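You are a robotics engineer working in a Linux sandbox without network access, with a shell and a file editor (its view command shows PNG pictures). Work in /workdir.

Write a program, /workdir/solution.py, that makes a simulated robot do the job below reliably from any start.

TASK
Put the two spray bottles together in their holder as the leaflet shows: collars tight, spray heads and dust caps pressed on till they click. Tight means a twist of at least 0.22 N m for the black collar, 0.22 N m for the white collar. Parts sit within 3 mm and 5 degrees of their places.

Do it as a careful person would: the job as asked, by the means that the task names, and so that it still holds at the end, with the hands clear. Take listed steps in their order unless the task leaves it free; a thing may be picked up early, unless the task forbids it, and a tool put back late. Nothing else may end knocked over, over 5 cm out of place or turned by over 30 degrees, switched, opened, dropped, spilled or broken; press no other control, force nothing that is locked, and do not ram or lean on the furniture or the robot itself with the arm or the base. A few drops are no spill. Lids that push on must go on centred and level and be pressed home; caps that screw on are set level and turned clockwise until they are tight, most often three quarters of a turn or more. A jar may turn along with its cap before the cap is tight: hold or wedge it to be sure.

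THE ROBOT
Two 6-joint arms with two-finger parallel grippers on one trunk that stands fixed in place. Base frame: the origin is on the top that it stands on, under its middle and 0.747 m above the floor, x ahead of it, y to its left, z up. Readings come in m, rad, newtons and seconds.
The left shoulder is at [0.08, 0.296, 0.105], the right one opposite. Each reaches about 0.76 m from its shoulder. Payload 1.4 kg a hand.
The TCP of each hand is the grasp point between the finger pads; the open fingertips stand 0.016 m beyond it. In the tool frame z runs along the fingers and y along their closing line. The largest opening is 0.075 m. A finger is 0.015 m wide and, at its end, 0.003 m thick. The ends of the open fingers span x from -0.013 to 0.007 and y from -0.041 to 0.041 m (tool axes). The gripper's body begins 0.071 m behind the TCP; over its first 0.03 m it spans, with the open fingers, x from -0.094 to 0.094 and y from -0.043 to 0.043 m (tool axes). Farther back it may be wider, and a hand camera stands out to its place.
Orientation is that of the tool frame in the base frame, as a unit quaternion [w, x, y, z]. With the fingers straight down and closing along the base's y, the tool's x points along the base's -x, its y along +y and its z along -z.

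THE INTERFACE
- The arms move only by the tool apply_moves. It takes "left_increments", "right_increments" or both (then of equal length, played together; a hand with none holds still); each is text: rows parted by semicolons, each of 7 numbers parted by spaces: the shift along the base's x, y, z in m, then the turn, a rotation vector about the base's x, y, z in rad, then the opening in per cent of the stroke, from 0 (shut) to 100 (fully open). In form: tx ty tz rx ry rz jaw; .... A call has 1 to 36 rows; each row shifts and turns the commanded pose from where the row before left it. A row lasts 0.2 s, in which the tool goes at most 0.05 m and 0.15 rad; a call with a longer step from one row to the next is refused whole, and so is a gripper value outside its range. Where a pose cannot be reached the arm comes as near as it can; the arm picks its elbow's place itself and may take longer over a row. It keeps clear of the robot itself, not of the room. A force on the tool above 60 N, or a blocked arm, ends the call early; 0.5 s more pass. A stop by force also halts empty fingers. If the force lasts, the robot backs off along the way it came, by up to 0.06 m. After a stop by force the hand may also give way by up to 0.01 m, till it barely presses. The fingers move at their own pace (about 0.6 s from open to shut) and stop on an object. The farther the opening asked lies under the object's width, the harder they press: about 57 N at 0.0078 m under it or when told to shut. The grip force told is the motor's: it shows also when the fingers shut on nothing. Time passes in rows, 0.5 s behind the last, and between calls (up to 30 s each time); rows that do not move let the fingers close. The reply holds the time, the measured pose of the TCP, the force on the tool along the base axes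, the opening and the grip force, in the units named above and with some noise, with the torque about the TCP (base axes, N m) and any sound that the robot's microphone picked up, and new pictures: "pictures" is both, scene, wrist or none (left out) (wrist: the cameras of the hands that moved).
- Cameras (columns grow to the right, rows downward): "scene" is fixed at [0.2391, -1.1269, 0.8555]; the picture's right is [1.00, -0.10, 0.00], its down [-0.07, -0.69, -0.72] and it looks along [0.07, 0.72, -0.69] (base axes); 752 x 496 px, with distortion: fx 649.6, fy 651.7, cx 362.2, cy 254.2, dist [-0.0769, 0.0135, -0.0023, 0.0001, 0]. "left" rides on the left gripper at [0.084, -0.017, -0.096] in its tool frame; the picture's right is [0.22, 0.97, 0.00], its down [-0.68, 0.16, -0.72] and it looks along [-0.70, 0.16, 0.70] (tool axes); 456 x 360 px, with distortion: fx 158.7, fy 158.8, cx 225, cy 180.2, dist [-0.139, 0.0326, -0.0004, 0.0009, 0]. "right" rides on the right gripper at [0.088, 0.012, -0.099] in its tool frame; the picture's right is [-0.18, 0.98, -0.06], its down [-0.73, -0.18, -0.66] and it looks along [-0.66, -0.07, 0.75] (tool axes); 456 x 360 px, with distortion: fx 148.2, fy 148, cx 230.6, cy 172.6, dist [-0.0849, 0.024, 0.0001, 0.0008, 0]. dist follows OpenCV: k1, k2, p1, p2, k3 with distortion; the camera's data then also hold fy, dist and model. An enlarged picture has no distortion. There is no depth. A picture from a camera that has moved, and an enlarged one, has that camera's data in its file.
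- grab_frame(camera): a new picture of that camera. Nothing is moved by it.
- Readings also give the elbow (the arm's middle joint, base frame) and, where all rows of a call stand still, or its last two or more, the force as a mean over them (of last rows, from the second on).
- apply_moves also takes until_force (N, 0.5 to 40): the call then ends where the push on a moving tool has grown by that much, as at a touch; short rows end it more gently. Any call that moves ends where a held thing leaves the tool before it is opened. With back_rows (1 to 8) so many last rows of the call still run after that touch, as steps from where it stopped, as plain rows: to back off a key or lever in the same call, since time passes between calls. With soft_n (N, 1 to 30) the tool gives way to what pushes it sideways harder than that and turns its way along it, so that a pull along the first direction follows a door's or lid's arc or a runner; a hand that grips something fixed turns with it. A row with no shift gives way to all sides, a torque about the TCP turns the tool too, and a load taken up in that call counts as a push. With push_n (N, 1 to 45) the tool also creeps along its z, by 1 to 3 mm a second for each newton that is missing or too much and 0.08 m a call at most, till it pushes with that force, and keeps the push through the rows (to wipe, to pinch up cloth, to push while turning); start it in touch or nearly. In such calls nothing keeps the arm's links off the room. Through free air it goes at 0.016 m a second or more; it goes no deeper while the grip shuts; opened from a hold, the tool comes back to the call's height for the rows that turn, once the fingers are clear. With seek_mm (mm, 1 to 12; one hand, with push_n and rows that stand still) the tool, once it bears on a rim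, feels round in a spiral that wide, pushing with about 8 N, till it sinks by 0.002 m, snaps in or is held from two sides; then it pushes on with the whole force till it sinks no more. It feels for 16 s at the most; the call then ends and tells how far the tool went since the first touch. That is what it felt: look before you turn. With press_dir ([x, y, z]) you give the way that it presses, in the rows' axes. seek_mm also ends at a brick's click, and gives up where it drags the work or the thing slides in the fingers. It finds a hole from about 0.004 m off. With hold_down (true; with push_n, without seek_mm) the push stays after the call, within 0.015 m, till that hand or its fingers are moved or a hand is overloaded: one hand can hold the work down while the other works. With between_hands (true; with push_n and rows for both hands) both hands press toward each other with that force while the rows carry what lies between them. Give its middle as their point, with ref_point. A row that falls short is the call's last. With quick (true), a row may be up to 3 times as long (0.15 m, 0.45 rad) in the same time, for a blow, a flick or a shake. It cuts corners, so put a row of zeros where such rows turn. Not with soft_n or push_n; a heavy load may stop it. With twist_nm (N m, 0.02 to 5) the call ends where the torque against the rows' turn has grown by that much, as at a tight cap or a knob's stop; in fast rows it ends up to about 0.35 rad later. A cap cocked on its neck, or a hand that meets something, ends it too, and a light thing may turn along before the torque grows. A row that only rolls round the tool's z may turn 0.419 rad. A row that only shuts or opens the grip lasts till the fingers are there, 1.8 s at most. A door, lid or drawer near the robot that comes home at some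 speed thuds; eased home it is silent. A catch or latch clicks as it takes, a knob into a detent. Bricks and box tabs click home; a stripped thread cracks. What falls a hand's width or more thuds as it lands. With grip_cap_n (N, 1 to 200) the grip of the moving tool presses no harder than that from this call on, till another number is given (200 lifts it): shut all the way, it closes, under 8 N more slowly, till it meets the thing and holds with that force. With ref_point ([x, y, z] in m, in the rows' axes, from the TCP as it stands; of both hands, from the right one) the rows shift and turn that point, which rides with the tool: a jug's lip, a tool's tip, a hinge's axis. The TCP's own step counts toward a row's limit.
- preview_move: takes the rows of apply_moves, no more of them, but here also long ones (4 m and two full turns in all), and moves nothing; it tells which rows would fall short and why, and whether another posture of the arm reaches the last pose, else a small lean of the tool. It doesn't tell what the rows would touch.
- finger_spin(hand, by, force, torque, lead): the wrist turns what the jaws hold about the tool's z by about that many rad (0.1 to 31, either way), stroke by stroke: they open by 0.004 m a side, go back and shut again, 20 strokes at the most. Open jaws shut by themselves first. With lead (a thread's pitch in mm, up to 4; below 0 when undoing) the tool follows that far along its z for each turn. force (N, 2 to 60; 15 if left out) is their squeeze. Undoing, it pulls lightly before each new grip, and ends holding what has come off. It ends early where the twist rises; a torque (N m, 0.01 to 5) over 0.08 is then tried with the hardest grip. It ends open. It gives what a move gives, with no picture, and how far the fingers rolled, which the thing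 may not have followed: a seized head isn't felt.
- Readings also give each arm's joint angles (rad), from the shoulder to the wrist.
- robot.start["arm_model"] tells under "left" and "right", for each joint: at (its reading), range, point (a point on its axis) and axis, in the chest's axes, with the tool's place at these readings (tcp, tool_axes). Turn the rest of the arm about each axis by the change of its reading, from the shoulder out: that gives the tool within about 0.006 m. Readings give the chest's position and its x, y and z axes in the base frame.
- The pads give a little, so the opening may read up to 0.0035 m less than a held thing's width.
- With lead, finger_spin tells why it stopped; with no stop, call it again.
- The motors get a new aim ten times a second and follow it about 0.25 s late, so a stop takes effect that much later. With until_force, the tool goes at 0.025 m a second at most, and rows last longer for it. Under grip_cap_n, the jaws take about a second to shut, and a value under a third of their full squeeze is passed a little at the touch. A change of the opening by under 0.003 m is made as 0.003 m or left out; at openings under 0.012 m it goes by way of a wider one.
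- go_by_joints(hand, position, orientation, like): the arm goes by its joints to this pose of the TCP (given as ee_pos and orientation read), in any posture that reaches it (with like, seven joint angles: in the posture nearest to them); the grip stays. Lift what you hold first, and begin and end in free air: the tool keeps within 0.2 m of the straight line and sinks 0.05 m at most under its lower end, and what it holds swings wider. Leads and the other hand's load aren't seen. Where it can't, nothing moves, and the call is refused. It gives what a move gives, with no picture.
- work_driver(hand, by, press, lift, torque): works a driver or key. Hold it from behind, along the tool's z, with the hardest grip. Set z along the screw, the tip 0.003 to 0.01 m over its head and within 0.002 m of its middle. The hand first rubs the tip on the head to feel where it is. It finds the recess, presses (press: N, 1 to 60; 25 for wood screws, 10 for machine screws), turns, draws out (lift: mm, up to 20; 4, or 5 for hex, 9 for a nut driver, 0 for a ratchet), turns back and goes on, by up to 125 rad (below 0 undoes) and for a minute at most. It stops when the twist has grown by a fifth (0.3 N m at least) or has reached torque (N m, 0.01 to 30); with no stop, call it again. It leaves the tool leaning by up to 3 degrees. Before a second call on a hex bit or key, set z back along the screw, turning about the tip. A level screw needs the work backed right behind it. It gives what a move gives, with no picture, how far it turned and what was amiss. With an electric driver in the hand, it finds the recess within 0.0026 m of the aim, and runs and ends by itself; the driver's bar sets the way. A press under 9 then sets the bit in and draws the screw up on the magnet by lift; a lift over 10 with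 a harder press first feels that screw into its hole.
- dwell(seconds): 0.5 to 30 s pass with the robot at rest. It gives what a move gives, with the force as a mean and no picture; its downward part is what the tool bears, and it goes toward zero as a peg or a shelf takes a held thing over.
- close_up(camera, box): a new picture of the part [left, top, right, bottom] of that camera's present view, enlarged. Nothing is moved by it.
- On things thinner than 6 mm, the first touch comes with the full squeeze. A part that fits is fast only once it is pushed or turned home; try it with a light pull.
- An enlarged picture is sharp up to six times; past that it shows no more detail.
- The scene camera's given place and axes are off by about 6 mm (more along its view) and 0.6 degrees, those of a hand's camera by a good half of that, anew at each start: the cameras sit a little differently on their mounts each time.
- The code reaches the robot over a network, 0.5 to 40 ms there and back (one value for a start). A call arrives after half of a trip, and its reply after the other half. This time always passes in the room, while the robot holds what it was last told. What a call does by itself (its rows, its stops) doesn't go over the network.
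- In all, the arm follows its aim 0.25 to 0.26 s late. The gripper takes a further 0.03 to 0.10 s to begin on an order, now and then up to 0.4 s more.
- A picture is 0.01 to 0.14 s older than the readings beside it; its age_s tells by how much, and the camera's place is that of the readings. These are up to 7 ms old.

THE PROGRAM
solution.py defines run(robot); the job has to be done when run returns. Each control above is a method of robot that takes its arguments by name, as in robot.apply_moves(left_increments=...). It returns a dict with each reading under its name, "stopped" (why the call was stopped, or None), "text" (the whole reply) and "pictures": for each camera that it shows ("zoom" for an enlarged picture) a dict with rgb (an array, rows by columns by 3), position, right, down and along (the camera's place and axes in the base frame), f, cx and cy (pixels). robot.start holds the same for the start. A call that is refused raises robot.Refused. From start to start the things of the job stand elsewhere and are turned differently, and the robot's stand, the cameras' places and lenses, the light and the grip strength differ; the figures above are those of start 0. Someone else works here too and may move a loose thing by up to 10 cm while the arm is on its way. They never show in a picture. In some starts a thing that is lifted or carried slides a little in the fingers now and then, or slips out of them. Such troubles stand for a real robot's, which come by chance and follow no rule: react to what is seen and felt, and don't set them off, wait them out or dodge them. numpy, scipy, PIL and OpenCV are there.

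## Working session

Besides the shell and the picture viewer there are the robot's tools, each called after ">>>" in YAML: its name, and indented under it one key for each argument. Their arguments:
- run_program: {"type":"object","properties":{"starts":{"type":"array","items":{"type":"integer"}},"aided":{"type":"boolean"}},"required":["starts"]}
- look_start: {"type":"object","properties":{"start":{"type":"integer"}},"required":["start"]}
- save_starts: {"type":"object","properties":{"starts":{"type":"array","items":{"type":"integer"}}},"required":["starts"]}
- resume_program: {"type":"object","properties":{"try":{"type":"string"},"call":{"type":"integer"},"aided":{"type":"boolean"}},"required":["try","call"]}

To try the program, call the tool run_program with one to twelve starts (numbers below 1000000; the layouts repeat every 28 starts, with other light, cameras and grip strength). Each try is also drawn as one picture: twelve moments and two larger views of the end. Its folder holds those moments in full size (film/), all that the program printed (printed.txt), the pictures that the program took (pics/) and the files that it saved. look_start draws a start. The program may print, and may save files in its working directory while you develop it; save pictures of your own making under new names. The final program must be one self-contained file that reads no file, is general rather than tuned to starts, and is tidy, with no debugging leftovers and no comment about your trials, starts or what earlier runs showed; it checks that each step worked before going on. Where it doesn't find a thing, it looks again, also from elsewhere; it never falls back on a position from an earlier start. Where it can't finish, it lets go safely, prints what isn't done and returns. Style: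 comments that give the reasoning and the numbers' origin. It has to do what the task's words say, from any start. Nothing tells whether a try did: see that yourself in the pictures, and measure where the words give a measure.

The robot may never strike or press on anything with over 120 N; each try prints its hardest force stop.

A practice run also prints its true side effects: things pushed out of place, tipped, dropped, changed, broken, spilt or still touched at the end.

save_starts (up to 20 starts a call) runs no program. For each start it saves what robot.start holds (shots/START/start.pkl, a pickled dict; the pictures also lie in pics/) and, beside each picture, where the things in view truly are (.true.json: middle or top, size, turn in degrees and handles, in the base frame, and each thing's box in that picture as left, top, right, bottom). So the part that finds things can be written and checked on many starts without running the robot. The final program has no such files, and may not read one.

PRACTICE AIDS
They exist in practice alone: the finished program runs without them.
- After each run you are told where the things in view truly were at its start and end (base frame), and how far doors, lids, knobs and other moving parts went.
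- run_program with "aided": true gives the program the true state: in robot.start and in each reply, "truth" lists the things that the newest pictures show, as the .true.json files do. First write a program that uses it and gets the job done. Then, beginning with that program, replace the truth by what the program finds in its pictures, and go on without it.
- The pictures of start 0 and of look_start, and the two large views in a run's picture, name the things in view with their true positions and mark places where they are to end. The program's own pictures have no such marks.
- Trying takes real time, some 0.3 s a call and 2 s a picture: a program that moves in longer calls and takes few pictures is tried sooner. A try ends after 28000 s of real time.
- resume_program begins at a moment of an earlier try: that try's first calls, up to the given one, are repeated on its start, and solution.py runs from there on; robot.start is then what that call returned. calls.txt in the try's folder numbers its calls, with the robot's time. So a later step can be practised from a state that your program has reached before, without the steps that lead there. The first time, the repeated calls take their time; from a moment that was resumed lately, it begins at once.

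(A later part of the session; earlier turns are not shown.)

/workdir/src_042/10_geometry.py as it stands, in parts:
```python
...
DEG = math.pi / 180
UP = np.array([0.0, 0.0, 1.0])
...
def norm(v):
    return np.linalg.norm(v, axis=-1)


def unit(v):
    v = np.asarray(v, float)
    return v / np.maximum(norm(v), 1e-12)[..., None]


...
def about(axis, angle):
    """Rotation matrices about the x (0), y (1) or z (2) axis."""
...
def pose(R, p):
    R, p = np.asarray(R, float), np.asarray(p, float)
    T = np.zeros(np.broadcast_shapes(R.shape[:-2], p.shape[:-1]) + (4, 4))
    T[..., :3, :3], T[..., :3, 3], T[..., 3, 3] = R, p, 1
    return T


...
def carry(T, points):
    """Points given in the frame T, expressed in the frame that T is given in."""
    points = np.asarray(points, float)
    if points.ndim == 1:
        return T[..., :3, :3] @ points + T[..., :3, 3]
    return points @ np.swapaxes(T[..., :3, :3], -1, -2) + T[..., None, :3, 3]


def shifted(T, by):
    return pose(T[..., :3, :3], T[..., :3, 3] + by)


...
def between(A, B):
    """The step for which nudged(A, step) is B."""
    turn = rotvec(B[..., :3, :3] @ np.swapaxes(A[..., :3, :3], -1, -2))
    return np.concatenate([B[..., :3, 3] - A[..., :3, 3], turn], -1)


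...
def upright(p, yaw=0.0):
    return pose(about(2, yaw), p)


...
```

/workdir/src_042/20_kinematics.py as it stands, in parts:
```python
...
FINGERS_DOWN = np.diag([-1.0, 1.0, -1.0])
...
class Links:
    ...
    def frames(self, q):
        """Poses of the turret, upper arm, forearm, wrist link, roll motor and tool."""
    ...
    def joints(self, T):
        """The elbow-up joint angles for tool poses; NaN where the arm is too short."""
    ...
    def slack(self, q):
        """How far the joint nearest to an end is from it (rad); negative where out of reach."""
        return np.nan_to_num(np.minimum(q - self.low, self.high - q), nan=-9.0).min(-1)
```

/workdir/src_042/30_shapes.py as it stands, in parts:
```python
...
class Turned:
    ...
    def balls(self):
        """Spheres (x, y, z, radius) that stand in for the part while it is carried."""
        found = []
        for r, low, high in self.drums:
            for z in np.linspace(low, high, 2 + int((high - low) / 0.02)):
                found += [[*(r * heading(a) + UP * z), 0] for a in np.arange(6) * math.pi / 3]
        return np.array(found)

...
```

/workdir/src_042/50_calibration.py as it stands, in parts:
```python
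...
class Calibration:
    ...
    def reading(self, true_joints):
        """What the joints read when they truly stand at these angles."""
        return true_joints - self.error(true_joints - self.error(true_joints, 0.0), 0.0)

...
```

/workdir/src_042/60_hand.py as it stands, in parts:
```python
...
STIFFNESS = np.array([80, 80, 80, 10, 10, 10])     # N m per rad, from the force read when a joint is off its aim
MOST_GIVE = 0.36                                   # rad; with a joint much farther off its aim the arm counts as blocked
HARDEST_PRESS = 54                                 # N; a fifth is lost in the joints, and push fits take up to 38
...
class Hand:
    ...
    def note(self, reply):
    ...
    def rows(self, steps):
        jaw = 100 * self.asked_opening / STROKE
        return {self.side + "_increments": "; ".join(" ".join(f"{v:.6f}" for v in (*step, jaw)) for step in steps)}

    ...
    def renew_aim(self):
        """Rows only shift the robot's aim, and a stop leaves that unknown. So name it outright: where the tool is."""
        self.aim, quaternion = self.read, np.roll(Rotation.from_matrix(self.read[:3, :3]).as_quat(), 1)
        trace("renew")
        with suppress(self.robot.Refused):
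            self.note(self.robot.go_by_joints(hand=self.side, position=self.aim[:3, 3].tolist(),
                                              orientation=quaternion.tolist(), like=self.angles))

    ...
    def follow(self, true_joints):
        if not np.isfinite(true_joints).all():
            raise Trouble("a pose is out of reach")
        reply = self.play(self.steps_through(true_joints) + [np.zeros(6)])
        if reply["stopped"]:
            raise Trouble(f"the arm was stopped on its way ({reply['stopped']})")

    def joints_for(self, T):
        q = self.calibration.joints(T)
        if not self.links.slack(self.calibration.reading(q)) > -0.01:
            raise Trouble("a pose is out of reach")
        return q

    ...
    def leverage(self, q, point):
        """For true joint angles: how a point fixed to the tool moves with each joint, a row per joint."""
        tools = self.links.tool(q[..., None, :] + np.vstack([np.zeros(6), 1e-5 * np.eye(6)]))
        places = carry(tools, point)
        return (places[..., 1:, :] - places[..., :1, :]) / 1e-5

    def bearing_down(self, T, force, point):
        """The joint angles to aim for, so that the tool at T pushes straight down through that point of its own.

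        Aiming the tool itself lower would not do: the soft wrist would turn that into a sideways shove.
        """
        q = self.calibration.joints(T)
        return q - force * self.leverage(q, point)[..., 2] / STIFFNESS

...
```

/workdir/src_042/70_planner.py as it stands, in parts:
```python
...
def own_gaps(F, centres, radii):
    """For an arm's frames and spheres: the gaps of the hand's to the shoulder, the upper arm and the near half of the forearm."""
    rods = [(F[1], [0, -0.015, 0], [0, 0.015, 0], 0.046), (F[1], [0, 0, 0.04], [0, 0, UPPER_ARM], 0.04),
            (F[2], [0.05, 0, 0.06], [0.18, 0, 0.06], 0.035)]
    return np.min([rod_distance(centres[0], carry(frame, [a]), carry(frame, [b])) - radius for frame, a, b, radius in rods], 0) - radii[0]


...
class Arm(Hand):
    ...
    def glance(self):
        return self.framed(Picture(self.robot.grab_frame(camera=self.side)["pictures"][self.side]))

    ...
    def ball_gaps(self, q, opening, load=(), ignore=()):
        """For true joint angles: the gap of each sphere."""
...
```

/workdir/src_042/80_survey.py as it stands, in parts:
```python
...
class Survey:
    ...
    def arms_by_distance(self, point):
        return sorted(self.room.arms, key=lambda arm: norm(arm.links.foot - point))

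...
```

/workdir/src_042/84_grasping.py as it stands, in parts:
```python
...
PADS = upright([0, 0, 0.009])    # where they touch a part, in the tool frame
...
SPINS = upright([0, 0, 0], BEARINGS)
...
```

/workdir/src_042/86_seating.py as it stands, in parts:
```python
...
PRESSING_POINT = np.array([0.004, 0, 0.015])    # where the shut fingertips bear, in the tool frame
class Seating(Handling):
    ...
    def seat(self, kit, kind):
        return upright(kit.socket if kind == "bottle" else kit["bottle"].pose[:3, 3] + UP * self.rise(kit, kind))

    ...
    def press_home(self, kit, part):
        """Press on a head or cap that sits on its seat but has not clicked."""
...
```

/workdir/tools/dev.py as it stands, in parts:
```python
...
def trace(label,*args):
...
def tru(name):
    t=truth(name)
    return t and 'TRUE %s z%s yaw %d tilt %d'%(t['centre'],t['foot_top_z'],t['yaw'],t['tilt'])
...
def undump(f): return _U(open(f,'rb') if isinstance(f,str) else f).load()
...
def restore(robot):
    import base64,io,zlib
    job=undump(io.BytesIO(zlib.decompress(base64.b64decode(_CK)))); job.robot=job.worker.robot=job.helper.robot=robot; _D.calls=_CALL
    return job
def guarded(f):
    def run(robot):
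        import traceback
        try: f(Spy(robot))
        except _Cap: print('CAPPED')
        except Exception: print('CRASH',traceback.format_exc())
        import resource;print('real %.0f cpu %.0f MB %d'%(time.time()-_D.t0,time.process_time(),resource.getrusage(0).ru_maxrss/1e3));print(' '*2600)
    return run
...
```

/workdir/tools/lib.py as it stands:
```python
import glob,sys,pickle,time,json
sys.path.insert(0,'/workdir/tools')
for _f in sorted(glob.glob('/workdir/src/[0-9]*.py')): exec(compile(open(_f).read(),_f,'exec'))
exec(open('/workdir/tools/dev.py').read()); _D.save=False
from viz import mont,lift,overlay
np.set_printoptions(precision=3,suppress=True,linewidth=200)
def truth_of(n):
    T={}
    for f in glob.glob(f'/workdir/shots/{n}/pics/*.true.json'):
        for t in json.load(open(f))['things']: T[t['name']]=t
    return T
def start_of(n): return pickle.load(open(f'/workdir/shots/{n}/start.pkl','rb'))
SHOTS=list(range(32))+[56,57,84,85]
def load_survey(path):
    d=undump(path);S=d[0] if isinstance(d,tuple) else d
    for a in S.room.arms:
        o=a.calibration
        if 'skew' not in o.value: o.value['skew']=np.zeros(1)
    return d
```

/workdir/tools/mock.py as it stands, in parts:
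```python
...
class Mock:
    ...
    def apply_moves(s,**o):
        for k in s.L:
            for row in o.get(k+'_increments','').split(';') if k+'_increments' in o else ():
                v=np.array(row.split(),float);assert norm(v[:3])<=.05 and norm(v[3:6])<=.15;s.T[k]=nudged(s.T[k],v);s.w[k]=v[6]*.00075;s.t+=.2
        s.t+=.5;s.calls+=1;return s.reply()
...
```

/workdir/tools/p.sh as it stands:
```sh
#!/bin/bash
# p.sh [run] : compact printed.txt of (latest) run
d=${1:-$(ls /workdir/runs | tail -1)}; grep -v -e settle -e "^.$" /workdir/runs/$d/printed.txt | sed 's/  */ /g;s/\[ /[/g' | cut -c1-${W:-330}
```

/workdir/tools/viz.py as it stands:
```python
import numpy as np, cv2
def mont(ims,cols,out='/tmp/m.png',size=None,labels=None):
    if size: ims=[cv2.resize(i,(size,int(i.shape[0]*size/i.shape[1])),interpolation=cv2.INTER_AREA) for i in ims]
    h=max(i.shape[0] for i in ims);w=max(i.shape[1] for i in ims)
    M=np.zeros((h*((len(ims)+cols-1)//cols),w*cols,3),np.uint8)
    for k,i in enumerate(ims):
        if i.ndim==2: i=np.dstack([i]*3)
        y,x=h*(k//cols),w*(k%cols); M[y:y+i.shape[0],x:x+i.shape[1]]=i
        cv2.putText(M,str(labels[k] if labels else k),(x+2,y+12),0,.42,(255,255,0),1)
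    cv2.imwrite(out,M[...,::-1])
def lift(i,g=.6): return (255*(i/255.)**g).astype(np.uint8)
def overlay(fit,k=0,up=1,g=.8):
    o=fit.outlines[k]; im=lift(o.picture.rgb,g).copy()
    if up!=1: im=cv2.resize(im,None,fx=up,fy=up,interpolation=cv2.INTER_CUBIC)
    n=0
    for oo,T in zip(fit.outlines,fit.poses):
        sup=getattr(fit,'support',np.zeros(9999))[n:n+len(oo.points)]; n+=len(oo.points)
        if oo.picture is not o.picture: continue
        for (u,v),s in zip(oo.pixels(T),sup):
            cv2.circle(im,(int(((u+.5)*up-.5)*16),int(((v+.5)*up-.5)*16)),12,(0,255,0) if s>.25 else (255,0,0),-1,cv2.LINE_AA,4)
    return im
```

```bash
cd /workdir && cat tools/seg.sh; X="lower|see |pinpoint" tools/seg.sh 042_start309 785 1064 | cut -c1-260 | grep -v "^#[0-9]* press [0-9]\.\|^#[0-9]* press 1[25]" | head -110
```

```text
#!/bin/bash
# seg.sh run from to : log lines between call numbers, without lower/twist
W=${W:-170} /workdir/tools/p.sh $1 | awk -v a=$2 -v b=$3 '/^#/{n=substr($1,2)+0} n>=a&&n<=b' | grep -v -E "^#[0-9]+ (${X:-lower|twist}) "
#788 held grey cap [f152 s0.62 sh0.72] [-0.06 0.07 0.03 -4.26 -0.95 1.57] w 24.600
#788 LEFT grey cap 0.843 [-0.28 -0.42 0.9 ] [-1.1 0.03 0. ] False
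#791 pressing 2.104 left [-0.32 -0.69 2.15 1.36 1.47 -0.3 ] [0.34 0. -0.94]
#793 see amber bottle [f153 s0.53 sh0.49] [-0.26 -0.06 -0.29 0.8 ] [177.43 261.55 8.44]
#802 touch 2.563
#803 press 6 [-0.78 0.44 -0.38 -6.19 8.31 -2.21] [-0.9 -0.6 4.6]
#804 press 9 [-0.87 0.39 -0.68 -6.2 8.48 -0.98] [-0.2 -0.7 8. ]
#807 press 18 [-1.96 0.89 -1.32 -4.76 10.93 1.44] [0.5 -0.9 15.9]
#808 press 21 [-2.67 0.6 -1.77 -2.4 11.56 -0.03] [0.4 0.6 19.2]
#809 press 24 [-3.54 1.35 -2.65 -3.03 18.72 0.98] [-0.6 -0.9 22. ]
#810 press 27 [-4.38 1.1 -3.59 -0.94 25.47 0.88] [1. -0.6 24.3]
#811 press 30 [-5.9 1.56 -4.18 -1.3 35.14 -0.02] [-0.5 -0.6 25.8]
#812 press 33 [-6.06 1.36 -4.35 -3.36 38.84 -0.29] [0.9 -0.4 29.1]
#813 >> apply_moves left hand out of reach, approached as far as the arm can: row 1 (row 1: the arm would meet the robot's body; short by 0.006 m and 0.035 rad)
#813 renew
#814 suppressed the arm was stopped on its way (a row fell short) 
grey cap: the grey cap has not clicked
#816 TROUBLE TRUE [0.177, 0.27, 0.121] z[0.104, 0.138] yaw 49 tilt 0 
#818 see amber bottle [f154 s0.54 sh0.47] [0.43 0.66 0.09 0.41] [177.66 262.12 8.26]
#819 see blue bottle [f155 s0.48 sh0.66] [0.51 -0.53 0.6 0.37] [164.57 195.47 8.77]
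CHECKPOINT cap0_819 819 real 1493
#819 pressing 3.799 left [-0.14 -0.76 2.18 1.35 1.81 0.51] [0.32 -0.27 -0.91]
#821 see amber bottle [f156 s0.54 sh0.49] [0.39 -0.2 0.21 0.13] [178.05 261.93 8.46]
#834 touch 2.345
#835 press 6 [-1.38 0.9 -0.44 1.89 5.46 0.54] [0.3 -0.6 5.7]
#836 press 9 [-1.56 0.94 -0.64 2.27 5.35 -0.1 ] [-0.7 0.7 9. ]
#839 press 18 [-2.73 1.4 -1.42 5.01 15.08 0.91] [-0.8 -0.6 17.3]
#840 press 21 [-3.78 1.73 -1.97 6.87 21.13 2.55] [0.9 0.3 18.9]
#841 press 24 [-4.83 1.61 -3.57 5.49 27.39 -1.43] [-0.3 0.7 23. ]
#842 >> apply_moves left hand out of reach, approached as far as the arm can: row 1 (row 1: the arm would meet the robot's body; short by 0.007 m and 0.035 rad)
#842 renew
#843 suppressed the arm was stopped on its way (a row fell short) 
grey cap: the grey cap has not clicked
#845 TROUBLE TRUE [0.177, 0.27, 0.121] z[0.104, 0.138] yaw 52 tilt 0 
#847 see amber bottle [f157 s0.53 sh0.48] [1.05 0.21 -0.09 0.87] [178.29 261.67 8.08]
#848 see blue bottle [f158 s0.50 sh0.69] [1.23 -1.05 -0.1 1.1 ] [165.29 194.95 8.06]
CHECKPOINT cap0_848 848 real 1518
#848 pressing 4.498 left [-0.32 -0.69 2.15 1.35 1.47 -0.3 ] [0.34 0. -0.94]
#850 see amber bottle [f159 s0.53 sh0.48] [-0.49 0.12 0.4 -0.43] [177.8 261.79 8.48]
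#860 touch 2.509
#861 press 6 [-0.28 0.05 -0.43 1.4 4.65 3.74] [0.1 0. 5.8]
#862 press 9 [-0.48 0.42 -0.95 2.96 4.75 5.87] [-0.9 -1.1 7.3]
#865 press 18 [-1.3 0.03 -1.41 -0.16 4.43 0.31] [0.3 0.5 16.3]
#866 press 21 [-1.68 0.31 -1.73 1.31 8.45 2.69] [0.3 -0.2 19.3]
#867 press 24 [-2.73 0.67 -3.38 4.13 14.63 -1.41] [-0.4 0.6 21.2]
#868 press 27 [-3.1 1.02 -3.9 6.31 20.25 -3.96] [0.4 -0.5 24.2]
#869 press 30 [-2.83 0.47 -4.2 6.65 22.57 -4.6 ] [1.1 0.1 25.5]
#870 press 33 [-2.2 1.02 -4.74 9.37 24.61 1.01] [0.3 -0.5 26.9]
#871 >> apply_moves left hand out of reach, approached as far as the arm can: row 1 (row 1: the arm would meet the robot's body; short by 0.004 m and 0.017 rad)
#871 renew
#872 suppressed the arm was stopped on its way (a row fell short) 
grey cap: the grey cap has not clicked
#874 TROUBLE TRUE [0.177, 0.27, 0.121] z[0.104, 0.138] yaw 52 tilt 0 
#876 see amber bottle [f160 s0.52 sh0.47] [0.53 0.54 0.2 0.31] [177.77 262. 8.37]
#877 see blue bottle [f161 s0.50 sh0.68] [0.29 -0.59 0.73 0.31] [164.35 195.41 8.9 ]
CHECKPOINT cap0_877 877 real 1546
#877 pressing 6.260 left [-0.32 -0.69 2.15 1.36 1.47 -0.3 ] [0.34 0. -0.94]
#879 see amber bottle [f162 s0.54 sh0.48] [0.06 0.04 0.22 -0.29] [177.82 262.04 8.59]
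#888 touch 2.009
#889 press 6 [-0.6 0.35 -0.23 2.22 3.75 -2.62] [-0.5 -0.1 5.9]
#890 press 9 [-1.09 0.31 -0.41 0.69 1.65 -4.64] [0.9 0.6 8.7]
#893 press 18 [-3.78 1.75 -1.76 9.22 16.33 1.47] [0.4 0.1 19. ]
#894 press 21 [-4.5 2.2 -2.53 13.79 18.63 -0.32] [-0.7 0.1 21.2]
#895 press 24 [-5.69 2.46 -3.66 15.85 26.71 -2.83] [-0.1 0.1 22.2]
#896 press 27 [-6.45 2.76 -3.98 17.21 34.63 -0.13] [-0.9 0.3 25.1]
#897 press 30 [-6.86 2.6 -4.2 17.9 36.74 -2.76] [0.6 0.7 28.7]
#898 >> apply_moves left hand out of reach, approached as far as the arm can: row 1 (row 1: the arm would meet the robot's body; short by 0.003 m and 0.017 rad)
#898 renew
#899 suppressed the arm was stopped on its way (a row fell short) 
grey cap: the grey cap has not clicked
#901 TROUBLE TRUE [0.178, 0.27, 0.121] z[0.104, 0.138] yaw 52 tilt 0 
#903 see amber bottle [f163 s0.52 sh0.47] [0.52 0.29 0.43 0.08] [177.75 261.75 8.6 ]
#904 see blue bottle [f164 s0.49 sh0.68] [-0.13 -0.65 0.77 0.3 ] [163.93 195.35 8.93]
CHECKPOINT cap0_904 904 real 1575
#904 pressing 8.012 left [-0.32 -0.69 2.15 1.36 1.47 -0.3 ] [0.34 0. -0.94]
#906 see amber bottle [f165 s0.53 sh0.49] [0.44 0.23 0.26 -0.31] [178.19 261.98 8.86]
#919 touch 1.939
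#920 press 6 [-0.56 0.3 -0.49 -0.52 2.21 1.98] [0.8 -0.2 5.1]
#921 press 9 [-0.62 0.3 -0.77 -1.75 1.79 -2.42] [0. 1.2 8.3]
#924 press 18 [-1.16 0.5 -1.25 -2.29 7.52 -0.23] [-0.7 0.5 17.2]
#925 press 21 [-2.44 -0.34 -1.52 -0.63 10.88 3.65] [-0.2 0.1 18.9]
#926 press 24 [-4.36 -0.37 -3.15 -4.18 22.24 -1.98] [-0.4 -0.5 22.4]
#927 press 27 [-4.66 0.12 -3.86 -2.19 30.04 -3.32] [-0.6 -0.5 24.7]
#928 press 30 [-5.14 0.17 -4.13 1.74 30.83 -1.18] [-0.5 1. 28.1]
#929 press 33 [-5.43 0.33 -4.23 1.7 32.56 -2.34] [0.2 -0.5 28.3]
#930 >> apply_moves left hand out of reach, approached as far as the arm can: row 1 (row 1: the arm would meet the robot's body; short by 0.005 m and 0.035 rad)
#930 renew
#931 suppressed the arm was stopped on its way (a row fell short) 
grey cap: the grey cap has not clicked
#933 TROUBLE TRUE [0.177, 0.27, 0.121] z[0.104, 0.138] yaw 54 tilt 0 
#935 see amber bottle [f166 s0.53 sh0.47] [0.82 0.49 0.04 0.34] [178.06 261.95 8.21]
#936 see blue bottle [f167 s0.49 sh0.67] [-0.03 -0.64 0.61 0.31] [164.04 195.36 8.77]
CHECKPOINT cap0_936 936 real 1604
#936 pressing 9.017 right [1.25 0.8 0.76 0.92 1.11 -0.5 ] [-0.24 0.66 -0.71]
#943 fingers [f168 s0.56 sh0.72] [-0.03 0.02 -0.26 -5.54 -17.91 -1.34]
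#945 holder [f169 s0.43 sh0.56]
#947 holder [f170 s0.55 sh0.54]
#949 holder [f171 s0.62 sh0.67]
#951 holder [f172 s0.60 sh0.71]
#957 fingers [f173 s0.49 sh0.73] [-0.09 -0.09 -0.03 -7.3 -9.58 -2.11]
#959 holder [f174 s0.53 sh0.55]
#961 holder [f175 s0.60 sh0.75]
#963 holder [f176 s0.65 sh0.74]
#969 fingers [f177 s0.49 sh0.72] [-0.04 0.05 0.01 -4.98 -14.29 -3.23]
#971 holder [f178 s0.70 sh0.49]
#973 holder [f179 s0.52 sh0.49]
#975 holder [f180 s0.66 sh0.57]
#977 see amber bottle [f181 s0.44 sh0.47] [-1.53 3.48 0.29 0.23] [176.53 265.44 8.5 ]
#992 touch 3.923
#997 press 18.000 [-0.97 -1.3 -7.23 -25.06 2.5 -0.75] [0.7 0.9 17.5]
```

```bash
cd /workdir && X="lower|see |pinpoint" tools/seg.sh 042_start309 992 1005 | cut -c1-220; echo; X="lower|see |pinpoint|scan|spots|blob" tools/seg.sh 042_start332 843 1000 | cut -c1-220 | grep -v "^#[0-9]* press [0-9] \|^#[0-9]* press 1[25]" | head -90
```

```text
#992 touch 3.923
#993 press 6.000 [1.16 -0.25 -1.8 -7.46 -3.87 -4.04] [-0.3 0.2 6. ]
#994 press 9.000 [1.51 -0.19 -2.78 -9.11 -4.95 -5.03] [0.2 2.9 9.9]
#995 press 12.000 [1.11 -0.98 -4.69 -14.21 -2.61 -4.14] [-0.6 0.3 11.3]
#996 press 15.000 [0.66 -1.6 -6.09 -19.95 0.29 -2.67] [0.3 -0.5 15.2]
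#997 press 18.000 [-0.97 -1.3 -7.23 -25.06 2.5 -0.75] [0.7 0.9 17.5]
#998 press 21.000 [-1.44 -2.35 -10.03 -31.31 4.55 1.48] [0.2 1.8 18.9]
#999 press 24.000 [-0.56 -1.72 -11.6 -33.91 0.86 1.84] [-1. -1.1 20.5]
#1000 press 27.000 [0.19 -3.04 -17.9 -48.59 0.71 -3.33] [-1.3 -0.6 21.7]
grey cap: a pose is out of reach
#1002 TROUBLE TRUE [0.177, 0.269, 0.121] z[0.104, 0.138] yaw 52 tilt 0 
#1004 see amber bottle [f182 s0.47 sh0.51] [-2.11 1.5 0.33 0.74] [175.13 262.96 8.5 ]
#1005 see blue bottle [f183 s0.50 sh0.57] [-1.2 0.27 1.72 2.19] [162.87 196.27 9.89]
CHECKPOINT cap0_1005 1005 real 1687
#1005 pressing 9.056 right [1.56 0.75 0.94 0.74 2.4 0.72] [0.75 0.43 -0.5 ]

#845 see white head [f159 s0.79 sh1.00] [0.06 -1.09 0.27 -0.71] [f160 s0.73 sh1.00] [0.09 -0.88 -0.55 -0.18] [131.31 -530.69 0.57]
#845 lead 0.105
#845 plan white head right goal 1 tilt 25 w 0.014 costs [0.18 3.8 0.37 0. ] play 0.012
#847 see white head [f161 s0.76 sh1.00] [0.2 0.12 -0.12 -0.91] [131.52 -530.57 0.45]
#850 see white head [f162 s0.80 sh1.00] [-0.08 0.07 -0.16 -0.9 ] [131.44 -530.5 0.29]
#858 held white head [f163 s0.80 sh0.62] [0.31 -0.3 0.35 1.3 2. -0.55] w 14.000
#861 held white head [f164 s0.63 sh0.66] [1.25 -0.03 3.09 4.8 -22.5 -2.14] w 13.600
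#862 see blue bottle [f165 s0.49 sh0.75] [-0.27 -0.3 -0.49 0.78] [127.38 -243.77 7.92]
#882 held white head [f167 s0.66 sh0.69] [-0.01 0.05 0.01 -1.59 -0.84 0.68] w 13.600
#882 LEFT white head 2.615 [1.99 0.92 2.7 ] [0. 0. 0.] False
#886 >> apply_moves right hand out of reach, approached as far as the arm can: row 1 (row 1: the arm would meet the robot's body; short by 0.006 m and 0.035 rad)
#886 renew
#887 suppressed the arm was stopped on its way (a row fell short) 
#889 held white head [f168 s0.68 sh0.69] [0. -0. -0.01 -1.4 -0.61 0.61] w 13.600
#892 see blue bottle [f169 s0.47 sh0.68] [-0.7 0.72 5.4 -0.96] [f170 s0.47 sh0.68] [-1.21 0.61 -2.1 0.98] [126.68 -243.05 13.33]
#892 caught True
#896 plan white head right goal 1 tilt 25 w 0.014 costs [0.58 3.79 0.22 0. ] play 0.012
#898 see white head [f171 s0.50 sh1.00] [-0.61 0.56 -0.34 -1.24] [126.77 -243.21 122.74]
#901 see white head [f172 s0.52 sh1.00] [0.65 0.55 -0.34 0.11] [127.43 -242.66 122.4 ]
#908 held white head [f173 s0.63 sh0.62] [0.17 -0.25 0.27 -1.14 -12.26 0.51] w 14.000
#912 >> apply_moves right hand out of reach, approached as far as the arm can: row 1 (row 1: the arm would meet the robot's body; short by 0.006 m and 0.017 rad)
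#912 renew
#913 suppressed the arm was stopped on its way (a row fell short) 
#915 held white head [f174 s0.63 sh0.61] [-0.04 -0. 0.06 -0.24 -0.64 0.1 ] w 13.600
#918 see blue bottle [f175 s0.47 sh0.70] [-1.79 0.44 7.42 -1.56] [f176 s0.48 sh0.70] [-2.24 0.35 -0.16 0.19] [125.6 -243.32 15.35]
#918 caught True
white head: the white head has not clicked
#922 TROUBLE TRUE [0.131, -0.246, 0.122] z[0.115, 0.13] yaw 122 tilt 1 
#924 see amber bottle [f177 s0.50 sh0.71] [1.13 -0.81 -1.35 1.68] [136.88 -178.13 6.83]
#925 see blue bottle [f178 s0.50 sh0.63] [-0.74 -0.8 0.09 0.79] [126.08 -244.35 8.26]
CHECKPOINT head1_925 925 real 1642
#925 plan white head left goal 1 tilt 35 w 0.014 costs [0.3 3.65 0.46 0. ] play 0.012
#927 >> apply_moves left hand out of reach, approached as far as the arm can: row 20 (row 20: the arm would meet the other arm; short by 0.01 m and 0.017 rad)
#927 renew
white head: the arm was stopped on its way (a row fell short)
#928 TROUBLE TRUE [0.131, -0.246, 0.122] z[0.115, 0.13] yaw 122 tilt 1 
#930 see amber bottle [f179 s0.54 sh0.67] [-0.43 -1.23 1.03 -0.3 ] [135.32 -178.54 9.21]
#931 see blue bottle [f180 s0.49 sh0.67] [-1.28 -0.47 0.97 -0.15] [125.54 -244.02 9.14]
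CHECKPOINT head1_931 931 real 1661
#931 plan white head right goal 1 tilt 25 w 0.014 costs [1.38 4.58 0.37 0. ] play 0.012
#934 see white head [f181 s0.64 sh1.00] [-0.07 -0.09 -1.27 -0.34] [125.47 -244.11 123.03]
#938 see white head [f182 s0.59 sh1.00] [1.27 0.16 -0.55 -0.09] [126.74 -243.95 122.48]
#946 held white head [f183 s0.70 sh0.64] [0.24 -0.22 0.49 2.18 -3.66 -0.99] w 14.000
#950 >> apply_moves right hand out of reach, approached as far as the arm can: row 1 (row 1: the arm would meet the robot's body; short by 0.008 m and 0.035 rad)
#950 renew
#951 suppressed the arm was stopped on its way (a row fell short) 
#953 held white head [f184 s0.68 sh0.62] [-0.08 -0.02 0.06 2.06 0.42 -0.95] w 13.600
#956 see blue bottle [f185 s0.37 sh0.44] [2.47 0.74 2.95 -0.17] [f186 s0.38 sh0.43] [-0.59 -0.83 -2.29 0.7 ] [128.01 -243.28 12.09]
#956 caught True
white head: the white head has not clicked
#960 TROUBLE TRUE [0.132, -0.245, 0.122] z[0.115, 0.13] yaw 122 tilt 1 
#962 see amber bottle [f187 s0.48 sh0.73] [0.18 -0.44 -1.11 1.64] [135.93 -177.75 7.07]
#963 see blue bottle [f188 s0.44 sh0.50] [-0.71 -0.19 -0.21 0.81] [126.11 -243.74 7.96]
CHECKPOINT head1_963 963 real 1714
#963 pressing 6.306 left [-1.33 0.79 0.76 1.05 2.04 0.63] [-0.32 -0.56 -0.77]
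#966 see blue bottle [f189 s0.53 sh0.72] [-0.22 -0.25 1.73 -1.97] [125.89 -243.99 9.69]
#978 touch 5.295
#979 press 6.000 [1.07 5.97 -4.87 32.65 -4.07 9.42] [-0.5 0.4 5. ]
#980 press 9.000 [1.51 7.19 -6.64 43.41 -5.32 11.78] [-0.9 2.3 5.5]
#983 press 18.000 [1.27 10.25 -10.31 60.82 -3.01 10.56] [-0.5 2.4 15.8]
#984 press 21.000 [2.18 11.98 -12.78 67.14 -3.84 11.76] [0.1 -1.1 20.9]
#988 see white head [f190 s0.17 sh1.00] [0.22 2.74 2.56 -0.17] [126.1 -241.25 122.41]
#990 see white head [f191 s0.19 sh0.99] [-3.96 1.01 -1.3 0.51] [121.93 -242.98 118.54]
#992 see white head [f192 s0.22 sh1.00] [1.13 6.3 -0.01 0.01] [127.02 -237.7 119.84]
white head: the white head has not stayed on
#992 TROUBLE TRUE [0.132, -0.242, 0.121] z[0.109, 0.133] yaw 130 tilt 31 
#994 see amber bottle [f193 s0.46 sh0.64] [-0.26 -1.02 0.05 0.71] [135.49 -178.33 8.22]
#995 see blue bottle [f194 s0.37 sh0.86] [-0.86 -0.98 0.72 -0.5 ] [125.96 -244.52 8.89]
CHECKPOINT head1_995 995 real 1749
```

View /workdir/runs/042_start332/film.png

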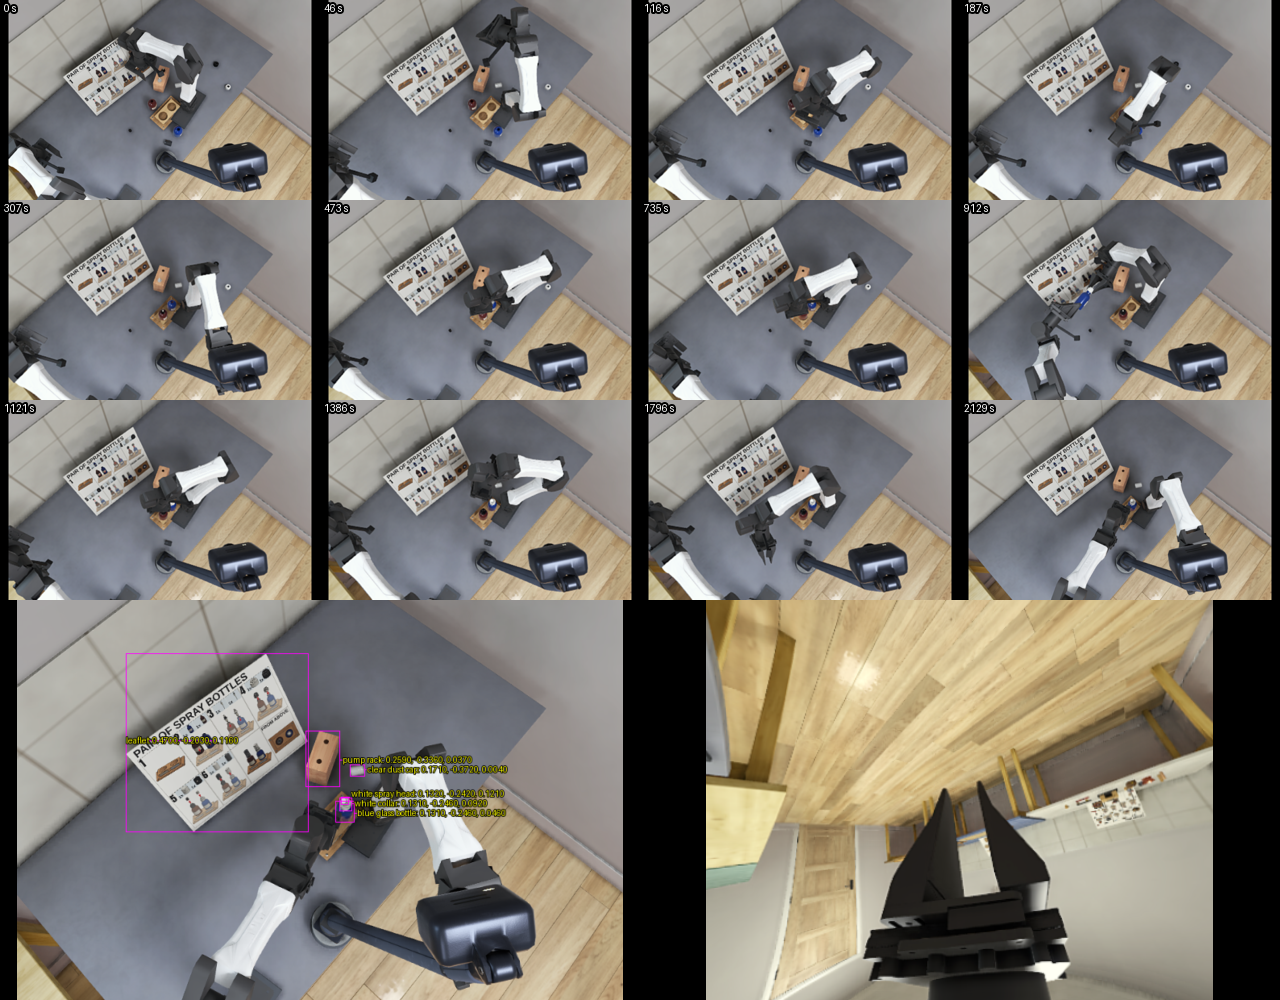

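```bash
cd /workdir && cat exp/cont.py tools/build.py && cat > exp/pushn.py <<'EOF'
def press(self, point, most):
    T, rest = self.tool, self.joints_for(self.tool)
    give = self.bearing_down(T, 1, point) - rest
    for force in (6, 12, 18):
        self.follow((rest + force * give)[None])
        trace("press", force, between(T, self.tool) * 1e3, self.force)
    d = unit(self.leverage(rest, point).T @ give)
    print('dir', d, 'compliance mm/N', self.leverage(rest, point).T @ give * 1e3)
    for n in (24, 32, 40, 45):
        r = self.note(self.robot.apply_moves(**self.rows([np.zeros(6)] * 6), push_n=n, press_dir=d.tolist(), hold_down=True))
        trace("pushn", n, between(T, self.tool) * 1e3, self.force, r['clock'], r['stopped'])
        if self.clicked: break
    r = self.note(self.robot.dwell(seconds=1))
    trace("after", between(T, self.tool) * 1e3, self.force)
    self.renew_aim()
    trace("renewed", between(T, self.tool) * 1e3, self.force)
    self.follow(rest[None])
    trace("rest", between(T, self.tool) * 1e3, self.force)
    return True
Hand.press = press
def run(robot):
    job = restore(robot)
    kit = job.kits[0]
    job.presses[kit['cap']] = 0
    job.worker.mishaps = job.worker.mishaps[:0]
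    try: job.press_home(kit, kit['cap'])
    except Trouble as e: print(e)
    job.worker.glance(); print(tru('grey cap'))
run = guarded(run)
EOF
python tools/build.py exp/pushn.py 042_start309 cap0_819
```

```text
@guarded
def run(robot):
    S=restore(robot);S.assemble();S.free_hand();print(sorted(p.name for p in S.done))
import sys,glob,base64,zlib,re
# build.py [extra.py] [run label]
s=''.join(open(f).read() for f in sorted(glob.glob('/workdir/src/[0-9]*.py')))+open('/workdir/tools/dev.py').read()
if len(sys.argv)>3:
    run,label=sys.argv[2:4]
    call=int(re.search(r'CHECKPOINT %s (\d+)'%label,open(f'/workdir/runs/{run}/printed.txt').read()).group(1))
    s+='_CK=%r\n_CALL=%d\n'%(base64.b64encode(zlib.compress(open(f'/workdir/runs/{run}/ck_{label}.pkl','rb').read())),call);print('call',call)
else: s+='_CK=None\n'
s+=open(sys.argv[1]).read()
open('/workdir/solution.py','w').write(s);compile(s,'solution.py','exec')
call 819
```

>>> resume_program:
  try: "042_start309"
  call: 819
  aided: true

```text
start 309: the program ran to its end; ended at 1113 s after 26 calls; force stops 0; side effects: the hand isn't clear of mist vinegar cap; picture: runs/043_start309/film.png
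truly, at the start (base frame, m): amber glass bottle middle [0.241, 0.37, 0.044], turned 172.0 degrees; blue glass bottle middle [0.147, 0.423, 0.044], turned 106.0 degrees; white spray pump middle [0.131, 0.004, 0.059], turned -110.0 degrees; black collar middle [0.291, -0.036, 0.008], turned -143.0 degrees; black spray head middle [0.273, 0.2, 0.005], turned -92.0 degrees; grey dust cap middle [0.215, -0.179, 0.01], turned 152.0 degrees; white collar middle [0.035, 0.159, 0.008], turned -87.0 degrees; white spray head middle [0.269, 0.487, 0.005], turned 41.0 degrees; clear dust cap middle [0.247, 0.098, 0.01], turned 96.0 degrees; leaflet middle [0.426, 0.21, 0.127], turned -94.0 degrees; pump rack middle [0.139, 0.032, 0.043], turned -106.0 degrees
truly, at the end (base frame, m): amber glass bottle middle [0.176, 0.27, 0.052], turned 105.0 degrees; blue glass bottle middle [0.166, 0.203, 0.052], turned -25.0 degrees; white spray pump middle [0.166, 0.203, 0.069], turned 76.0 degrees; black collar middle [0.176, 0.27, 0.098], turned -81.0 degrees; grey dust cap middle [0.176, 0.271, 0.121], turned 50.0 degrees; white collar middle [0.166, 0.203, 0.098], turned -56.0 degrees; white spray head middle [0.166, 0.203, 0.124], turned -28.0 degrees; clear dust cap middle [0.247, 0.098, 0.01], turned 96.0 degrees; leaflet middle [0.426, 0.21, 0.127], turned -94.0 degrees; pump rack middle [0.139, 0.032, 0.043], turned -106.0 degrees
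```

```bash
cd /workdir && grep -v "lower" runs/043_start309/printed.txt | cut -c1-420 | head -40
```

```text
#819 pressing 2.100 left [-0.31 -0.69  2.15  1.36  1.47 -0.3 ] [ 0.34  0.   -0.94]
#821 see amber bottle [f1 s0.54 sh0.49] [-0.05 -0.51  0.65 -1.02] [177.61 261.62   8.9 ]
#833 touch 1.486
#834 press 6 [-0.59  0.5  -0.05  3.65  6.29  0.27] [-0.9 -0.4  8.4]
#835 press 12 [-1.28  0.41 -0.52  2.03  8.05 -2.06] [-1.  -0.7 12.3]
#836 press 18 [-1.81  0.36 -0.86  3.56 10.61  1.69] [ 0.   0.6 17.2]
dir [-0.75  0.22 -0.62] compliance mm/N [-1.57  0.46 -1.31]
#837 pushn 24 [ -5.29   0.93  -3.57 -26.63 -85.14   3.47] [-0.06  0.75 23.73] 1104.400 None
#838    >> apply_moves left hand out of reach, approached as far as the arm can: row 1 (row 1: the arm would meet the robot's body; short by 0.0 m and 0.0 rad)
#838 pushn 32 [ -4.79   0.89  -3.64 -34.18 -96.45   0.08] [-1.8 -1.1 27.3] 1105.200 None
#839    >> apply_moves stops so far: 1 | stopped in row 2 (left hand): the arm was blocked (hand on something outside); the commanded pose is now the measured one
#839 pushn 40 [   2.74   -0.88    0.39  -43.53 -137.68    3.71] [-2.4   0.55 29.22] 1105.900 stopped in row 2 (left hand): the arm was blocked (hand on something outside); the commanded pose is now the measured one
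#840    >> apply_moves stops so far: 1
#840 pushn 45 [  -0.8    -0.86   -1.45  -84.93 -264.84    6.5 ] [2.09 0.48 7.67] 1107.600 None
#841    >> dwell stops so far: 1
#841 after [  -3.07   -0.21   -2.88 -101.04 -314.42   13.69] [ 2.28  0.41 11.34]
#841 renew
#842    >> go_by_joints stops so far: 1
#842 renewed [   0.04   -1.99   -0.14 -106.81 -334.67   16.03] [ 0.6  1.2 -0.7]
#843    >> apply_moves stops so far: 1
#843 rest [  3.23  -1.58   0.74  -4.39 -17.32   3.71] [-0.8 -1.5  0.7]
#844    >> apply_moves stops so far: 1
the grey cap has not clicked
TRUE [0.176, 0.271, 0.121] z[0.104, 0.138] yaw 50 tilt 0
real 1186 cpu 2 MB 145
                                                                                                                                                                                                                                                                                                                                                                                                                                    
```

```bash
cd /workdir && cat > /tmp/t3.py <<'EOF'
exec(open('/workdir/tools/lib.py').read())
def strength(arm,tools,point,lean):
    q = arm.calibration.joints(tools)
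    F=arm.links.frames(q)
    line=carry(F[5],point)-F[3][:,:3,3]
    h=line[:,:2]/-line[:,2:]
    h*=np.minimum(1,lean/(norm(h)+1e-9))[:,None]
    d=np.column_stack([h,-np.ones(len(h))])
    give=np.einsum('nij,nj->ni',arm.leverage(q,point),d)/STIFFNESS
    gives = np.arange(3, HARDEST_PRESS + 1, 3)[:, None, None] * give
    able = (arm.links.slack(arm.calibration.reading(q + gives)) > 0) & (np.abs(gives).max(-1) < MOST_GIVE)
    able &= own_gaps(*arm.balls(q + gives, 0.01)).min(-1) > -0.005
    return 3 * able.cumprod(0).sum(0)
for ck in ('042_start309/ck_cap0_819','042_start248/ck_cap1_1159','042_start229/ck_cap1_1082','042_start318/ck_cap1_929'):
  job=undump(f'runs/{ck}.pkl')
  for a in job.room.arms: a.mishaps=a.mishaps[:0]
  arm=job.arms_by_distance(job.holder.middle)[0]
  for kit in job.kits:
   for kind in ('head','cap'):
    part=kit[kind];seat=job.seat(kit,kind)
    tilts = np.arange(0, 50, 2.5) * DEG
    turns = (SPINS[:, None, :3, :3] @ about(1, -tilts) @ FINGERS_DOWN).reshape(-1, 3, 3)
    tl=np.tile(tilts,36)/DEG
    point=PRESSING_POINT if kind=='cap' else PADS[:3,3]
    tools = pose(turns, carry(seat, UP*(part.shape.top if kind=='cap' else .013))) @ upright(-point)
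    q=arm.calibration.joints(tools); q2=arm.calibration.joints(shifted(tools,UP*.008))
    ok=np.flatnonzero((arm.slack(q)>.02)&(arm.slack(q2)>.0))
    ign=[part,kit['head'],*job.room.arms]
    ok=ok[arm.ball_gaps(q[ok],0.0,ignore=ign).min(-1)>.002] if len(ok) else ok
    s='%s %s r=%.3f n=%d'%(ck[:12],part.name,norm((seat[:3,3]-arm.links.foot)[:2]),len(ok))
    if len(ok):
      for lean in (0,.045,.09):
        st=strength(arm,tools[ok],point,lean);i=ok[st.argmax()]
        s+=' | lean %.2f: %d (n%d) tilt %.0f q4 %.2f q6 %.2f'%(lean,st.max(),(st>=48).sum(),tl[i],q[i,3],q[i,5])
    print(s)
EOF
timeout 500 python /tmp/t3.py 2>&1 | tail -40
```

```text
042_start309 black head r=0.124 n=0
042_start309 grey cap r=0.124 n=165 | lean 0.00: 54 (n56) tilt 2 q4 1.48 q6 -0.21 | lean 0.04: 54 (n69) tilt 2 q4 1.48 q6 -0.21 | lean 0.09: 54 (n82) tilt 2 q4 1.48 q6 -0.21
042_start309 white head r=0.148 n=0
042_start309 clear cap r=0.148 n=233 | lean 0.00: 54 (n109) tilt 0 q4 1.48 q6 -0.57 | lean 0.04: 54 (n133) tilt 0 q4 1.48 q6 -0.57 | lean 0.09: 54 (n151) tilt 0 q4 1.48 q6 -0.57
042_start248 black head r=0.142 n=0
042_start248 grey cap r=0.142 n=240 | lean 0.00: 54 (n137) tilt 0 q4 1.47 q6 0.75 | lean 0.04: 54 (n153) tilt 0 q4 1.47 q6 0.75 | lean 0.09: 54 (n163) tilt 0 q4 1.47 q6 0.75
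042_start248 white head r=0.086 n=0
042_start248 clear cap r=0.086 n=51 | lean 0.00: 54 (n3) tilt 10 q4 1.50 q6 0.40 | lean 0.04: 54 (n1) tilt 7 q4 1.50 q6 0.23 | lean 0.09: 39 (n0) tilt 12 q4 1.49 q6 0.43
042_start229 black head r=0.193 n=0
042_start229 grey cap r=0.193 n=389 | lean 0.00: 54 (n296) tilt 0 q4 1.40 q6 -0.14 | lean 0.04: 54 (n310) tilt 0 q4 1.40 q6 -0.14 | lean 0.09: 54 (n323) tilt 0 q4 1.40 q6 -0.14
042_start229 white head r=0.245 n=0
042_start229 clear cap r=0.245 n=409 | lean 0.00: 54 (n323) tilt 0 q4 1.40 q6 -0.27 | lean 0.04: 54 (n339) tilt 0 q4 1.40 q6 -0.27 | lean 0.09: 54 (n356) tilt 0 q4 1.40 q6 -0.27
042_start318 black head r=0.160 n=0
042_start318 grey cap r=0.160 n=304 | lean 0.00: 54 (n208) tilt 0 q4 1.43 q6 0.04 | lean 0.04: 54 (n225) tilt 0 q4 1.43 q6 0.04 | lean 0.09: 54 (n237) tilt 0 q4 1.43 q6 0.04
042_start318 white head r=0.201 n=0
042_start318 clear cap r=0.201 n=370 | lean 0.00: 54 (n282) tilt 0 q4 1.42 q6 -0.18 | lean 0.04: 54 (n296) tilt 0 q4 1.42 q6 -0.18 | lean 0.09: 54 (n311) tilt 0 q4 1.42 q6 -0.18
```

```bash
cd /workdir && grep -h "out of reach, appr" runs/0{37,38,39,41,42}_*/printed.txt | sed -E 's/.*\(row [0-9]+: ([^;]*);.*/\1/' | sort | uniq -c; X="zzz" tools/seg.sh 042_start248 1159 1180 | cut -c1-230; X="zzz" tools/seg.sh 042_start315 826 848 | cut -c1-230 | grep -v "^  "; sed -n 1,3p runs/042_start315/calls.txt | cut -c1-300; sed -n 838,843p runs/042_start315/calls.txt | cut -c1-400
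```

```text
      1 joint 3 at its end (1 is at the shoulder)
      1 the arm would meet the other arm
     23 the arm would meet the robot's body
#1163 see clear cap [f215 s0.85 sh1.00] [-1.33 -0.41 0.08 -2.55] [f216 s0.56 sh1.00] [-1.06 0.16 0.71 -2.17] [176.92 -358.37 13. ]
#1165 see clear cap [f217 s0.86 sh1.00] [1.63 -0.43 -0.11 -0.92] [f218 s0.69 sh1.00] [1.77 -0.49 -1. 0.43] [178.57 -358.82 12.9 ]
#1165 lead 0.448
#1165 plan clear cap right goal 43 tilt 70 w 0.025 costs [0.28 0.32 0.61 5. ] play 0.012
#1167 see clear cap [f219 s0.81 sh1.00] [-0.75 1. 0.21 -0.08] [177.82 -357.82 13.1 ]
#1174 see clear cap [f220 s0.79 sh1.00] [0.15 0.11 0.16 3.63] [177.93 -357.66 13.26]
#1175 >> apply_moves right hand out of reach, approached as far as the arm can: row 1 (row 1: the arm would meet the robot's body; short by 0.01 m and 0.0 rad)
#1175 renew
clear cap: the arm was stopped (a row fell short)
#1176 TROUBLE TRUE [0.171, -0.372, 0.004] z[-0.009, 0.017] yaw -134 tilt 90 
#1178 see amber bottle [f221 s0.55 sh0.41] [-1.08 0.79 -0.8 1.05] [133.89 -177.39 7.36]
#1179 see blue bottle [f222 s0.48 sh0.63] [-0.25 0.56 0.33 0.16] [125.81 -243.77 8.49]
CHECKPOINT cap1_1179 1179 real 2057
#828 is grey cap [f157 s0.60 sh1.00]
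#828 found grey cap [139.9 387.09 12.7 ] [-0.83 -0.56 0. ] TRUE [0.148, 0.386, 0.006] z[-0.007, 0.019] yaw 125 tilt 90
#828 scan 0 []
#830 see grey cap [f158 s0.60 sh1.00] [-0.4 -0.36 -0.34 1.32] [f159 s0.36 sh1.00] [-0.38 0.25 0.34 17.23] [153.75 396.5 12.37]
#832 see grey cap [f160 s0.61 sh1.00] [-0.25 0.39 0.42 -5.74] [f161 s0.57 sh1.00] [-0.32 0.05 -1.44 2.46] [153.56 396.82 12.78]
#832 lead 0.290
#832 plan grey cap left goal 7 tilt 0 w 0.034 costs [0.26 0.25 1.65 1.98] play 0.012
#834 see grey cap [f162 s0.49 sh1.00] [-0.74 0.48 -1.22 6.2 ] [152.76 397.39 11.56]
#838 see grey cap [f163 s0.65 sh1.00] [-0.2 -0.19 -1.07 -3.24] [152.59 397.15 10.5 ]
#839 >> apply_moves left hand out of reach, approached as far as the arm can: row 2 (row 2: the arm would meet the robot's body; short by 0.009 m and 0.0 rad)
#839 renew
#840 suppressed it found no way there; nothing moved 
CRASH Traceback (most recent call last):
 File "solution.py", line 851, in renew_aim
 self.note(self.robot.go_by_joints(hand=self.side, position=self.aim[:3, 3].tolist(),
 ~~~~~~~~~~~~~~~~~~~~~~~^^^^^^^^^^^^^^^^^^^^^^^^^^^^^^^^^^^^^^^^^^^^^^^^^^^
 orientation=quaternion.tolist(), like=self.angles))
 ^^^^^^^^^^^^^^^^^^^^^^^^^^^^^^^^^^^^^^^^^^^^^^^^^^
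 File "solution.py", line 2775, in f
 r=getattr(self._r,n)(**k); self._t(r); _D.last=r if 'right_torque' in r else _D.last
 ~~~~~~~~~~~~^^
Refused: it found no way there; nothing moved

grey cap: the arm was stopped (a row fell short)
#840 TROUBLE TRUE [0.148, 0.386, 0.006] z[-0.007, 0.019] yaw 125 tilt 90 
#842 see amber bottle None
#844 see amber bottle [f164 s0.45 sh0.72] [-0.26 1.06 0.13 0.7 ] [298.47 311.37 8.36]
#845 see blue bottle [f165 s0.69 sh0.04] [-0.67 -0.24 -0. 0. ] [242.63 271.9 8.23]
#847 see blue bottle [f166 s0.35 sh0.76] [0.62 0.63 1.22 -0.65] [243.93 272.78 9.45]
CHECKPOINT cap0_847 847 real 1364
1 1.1 s close_up
2 5.4 s apply_moves
3 7.2 s apply_moves
838 1034.8 s close_up
839 1035.7 s apply_moves
840 1038.2 s apply_moves
841 1038.2 s close_up
842 1041.6 s apply_moves
843 1041.6 s close_up
```

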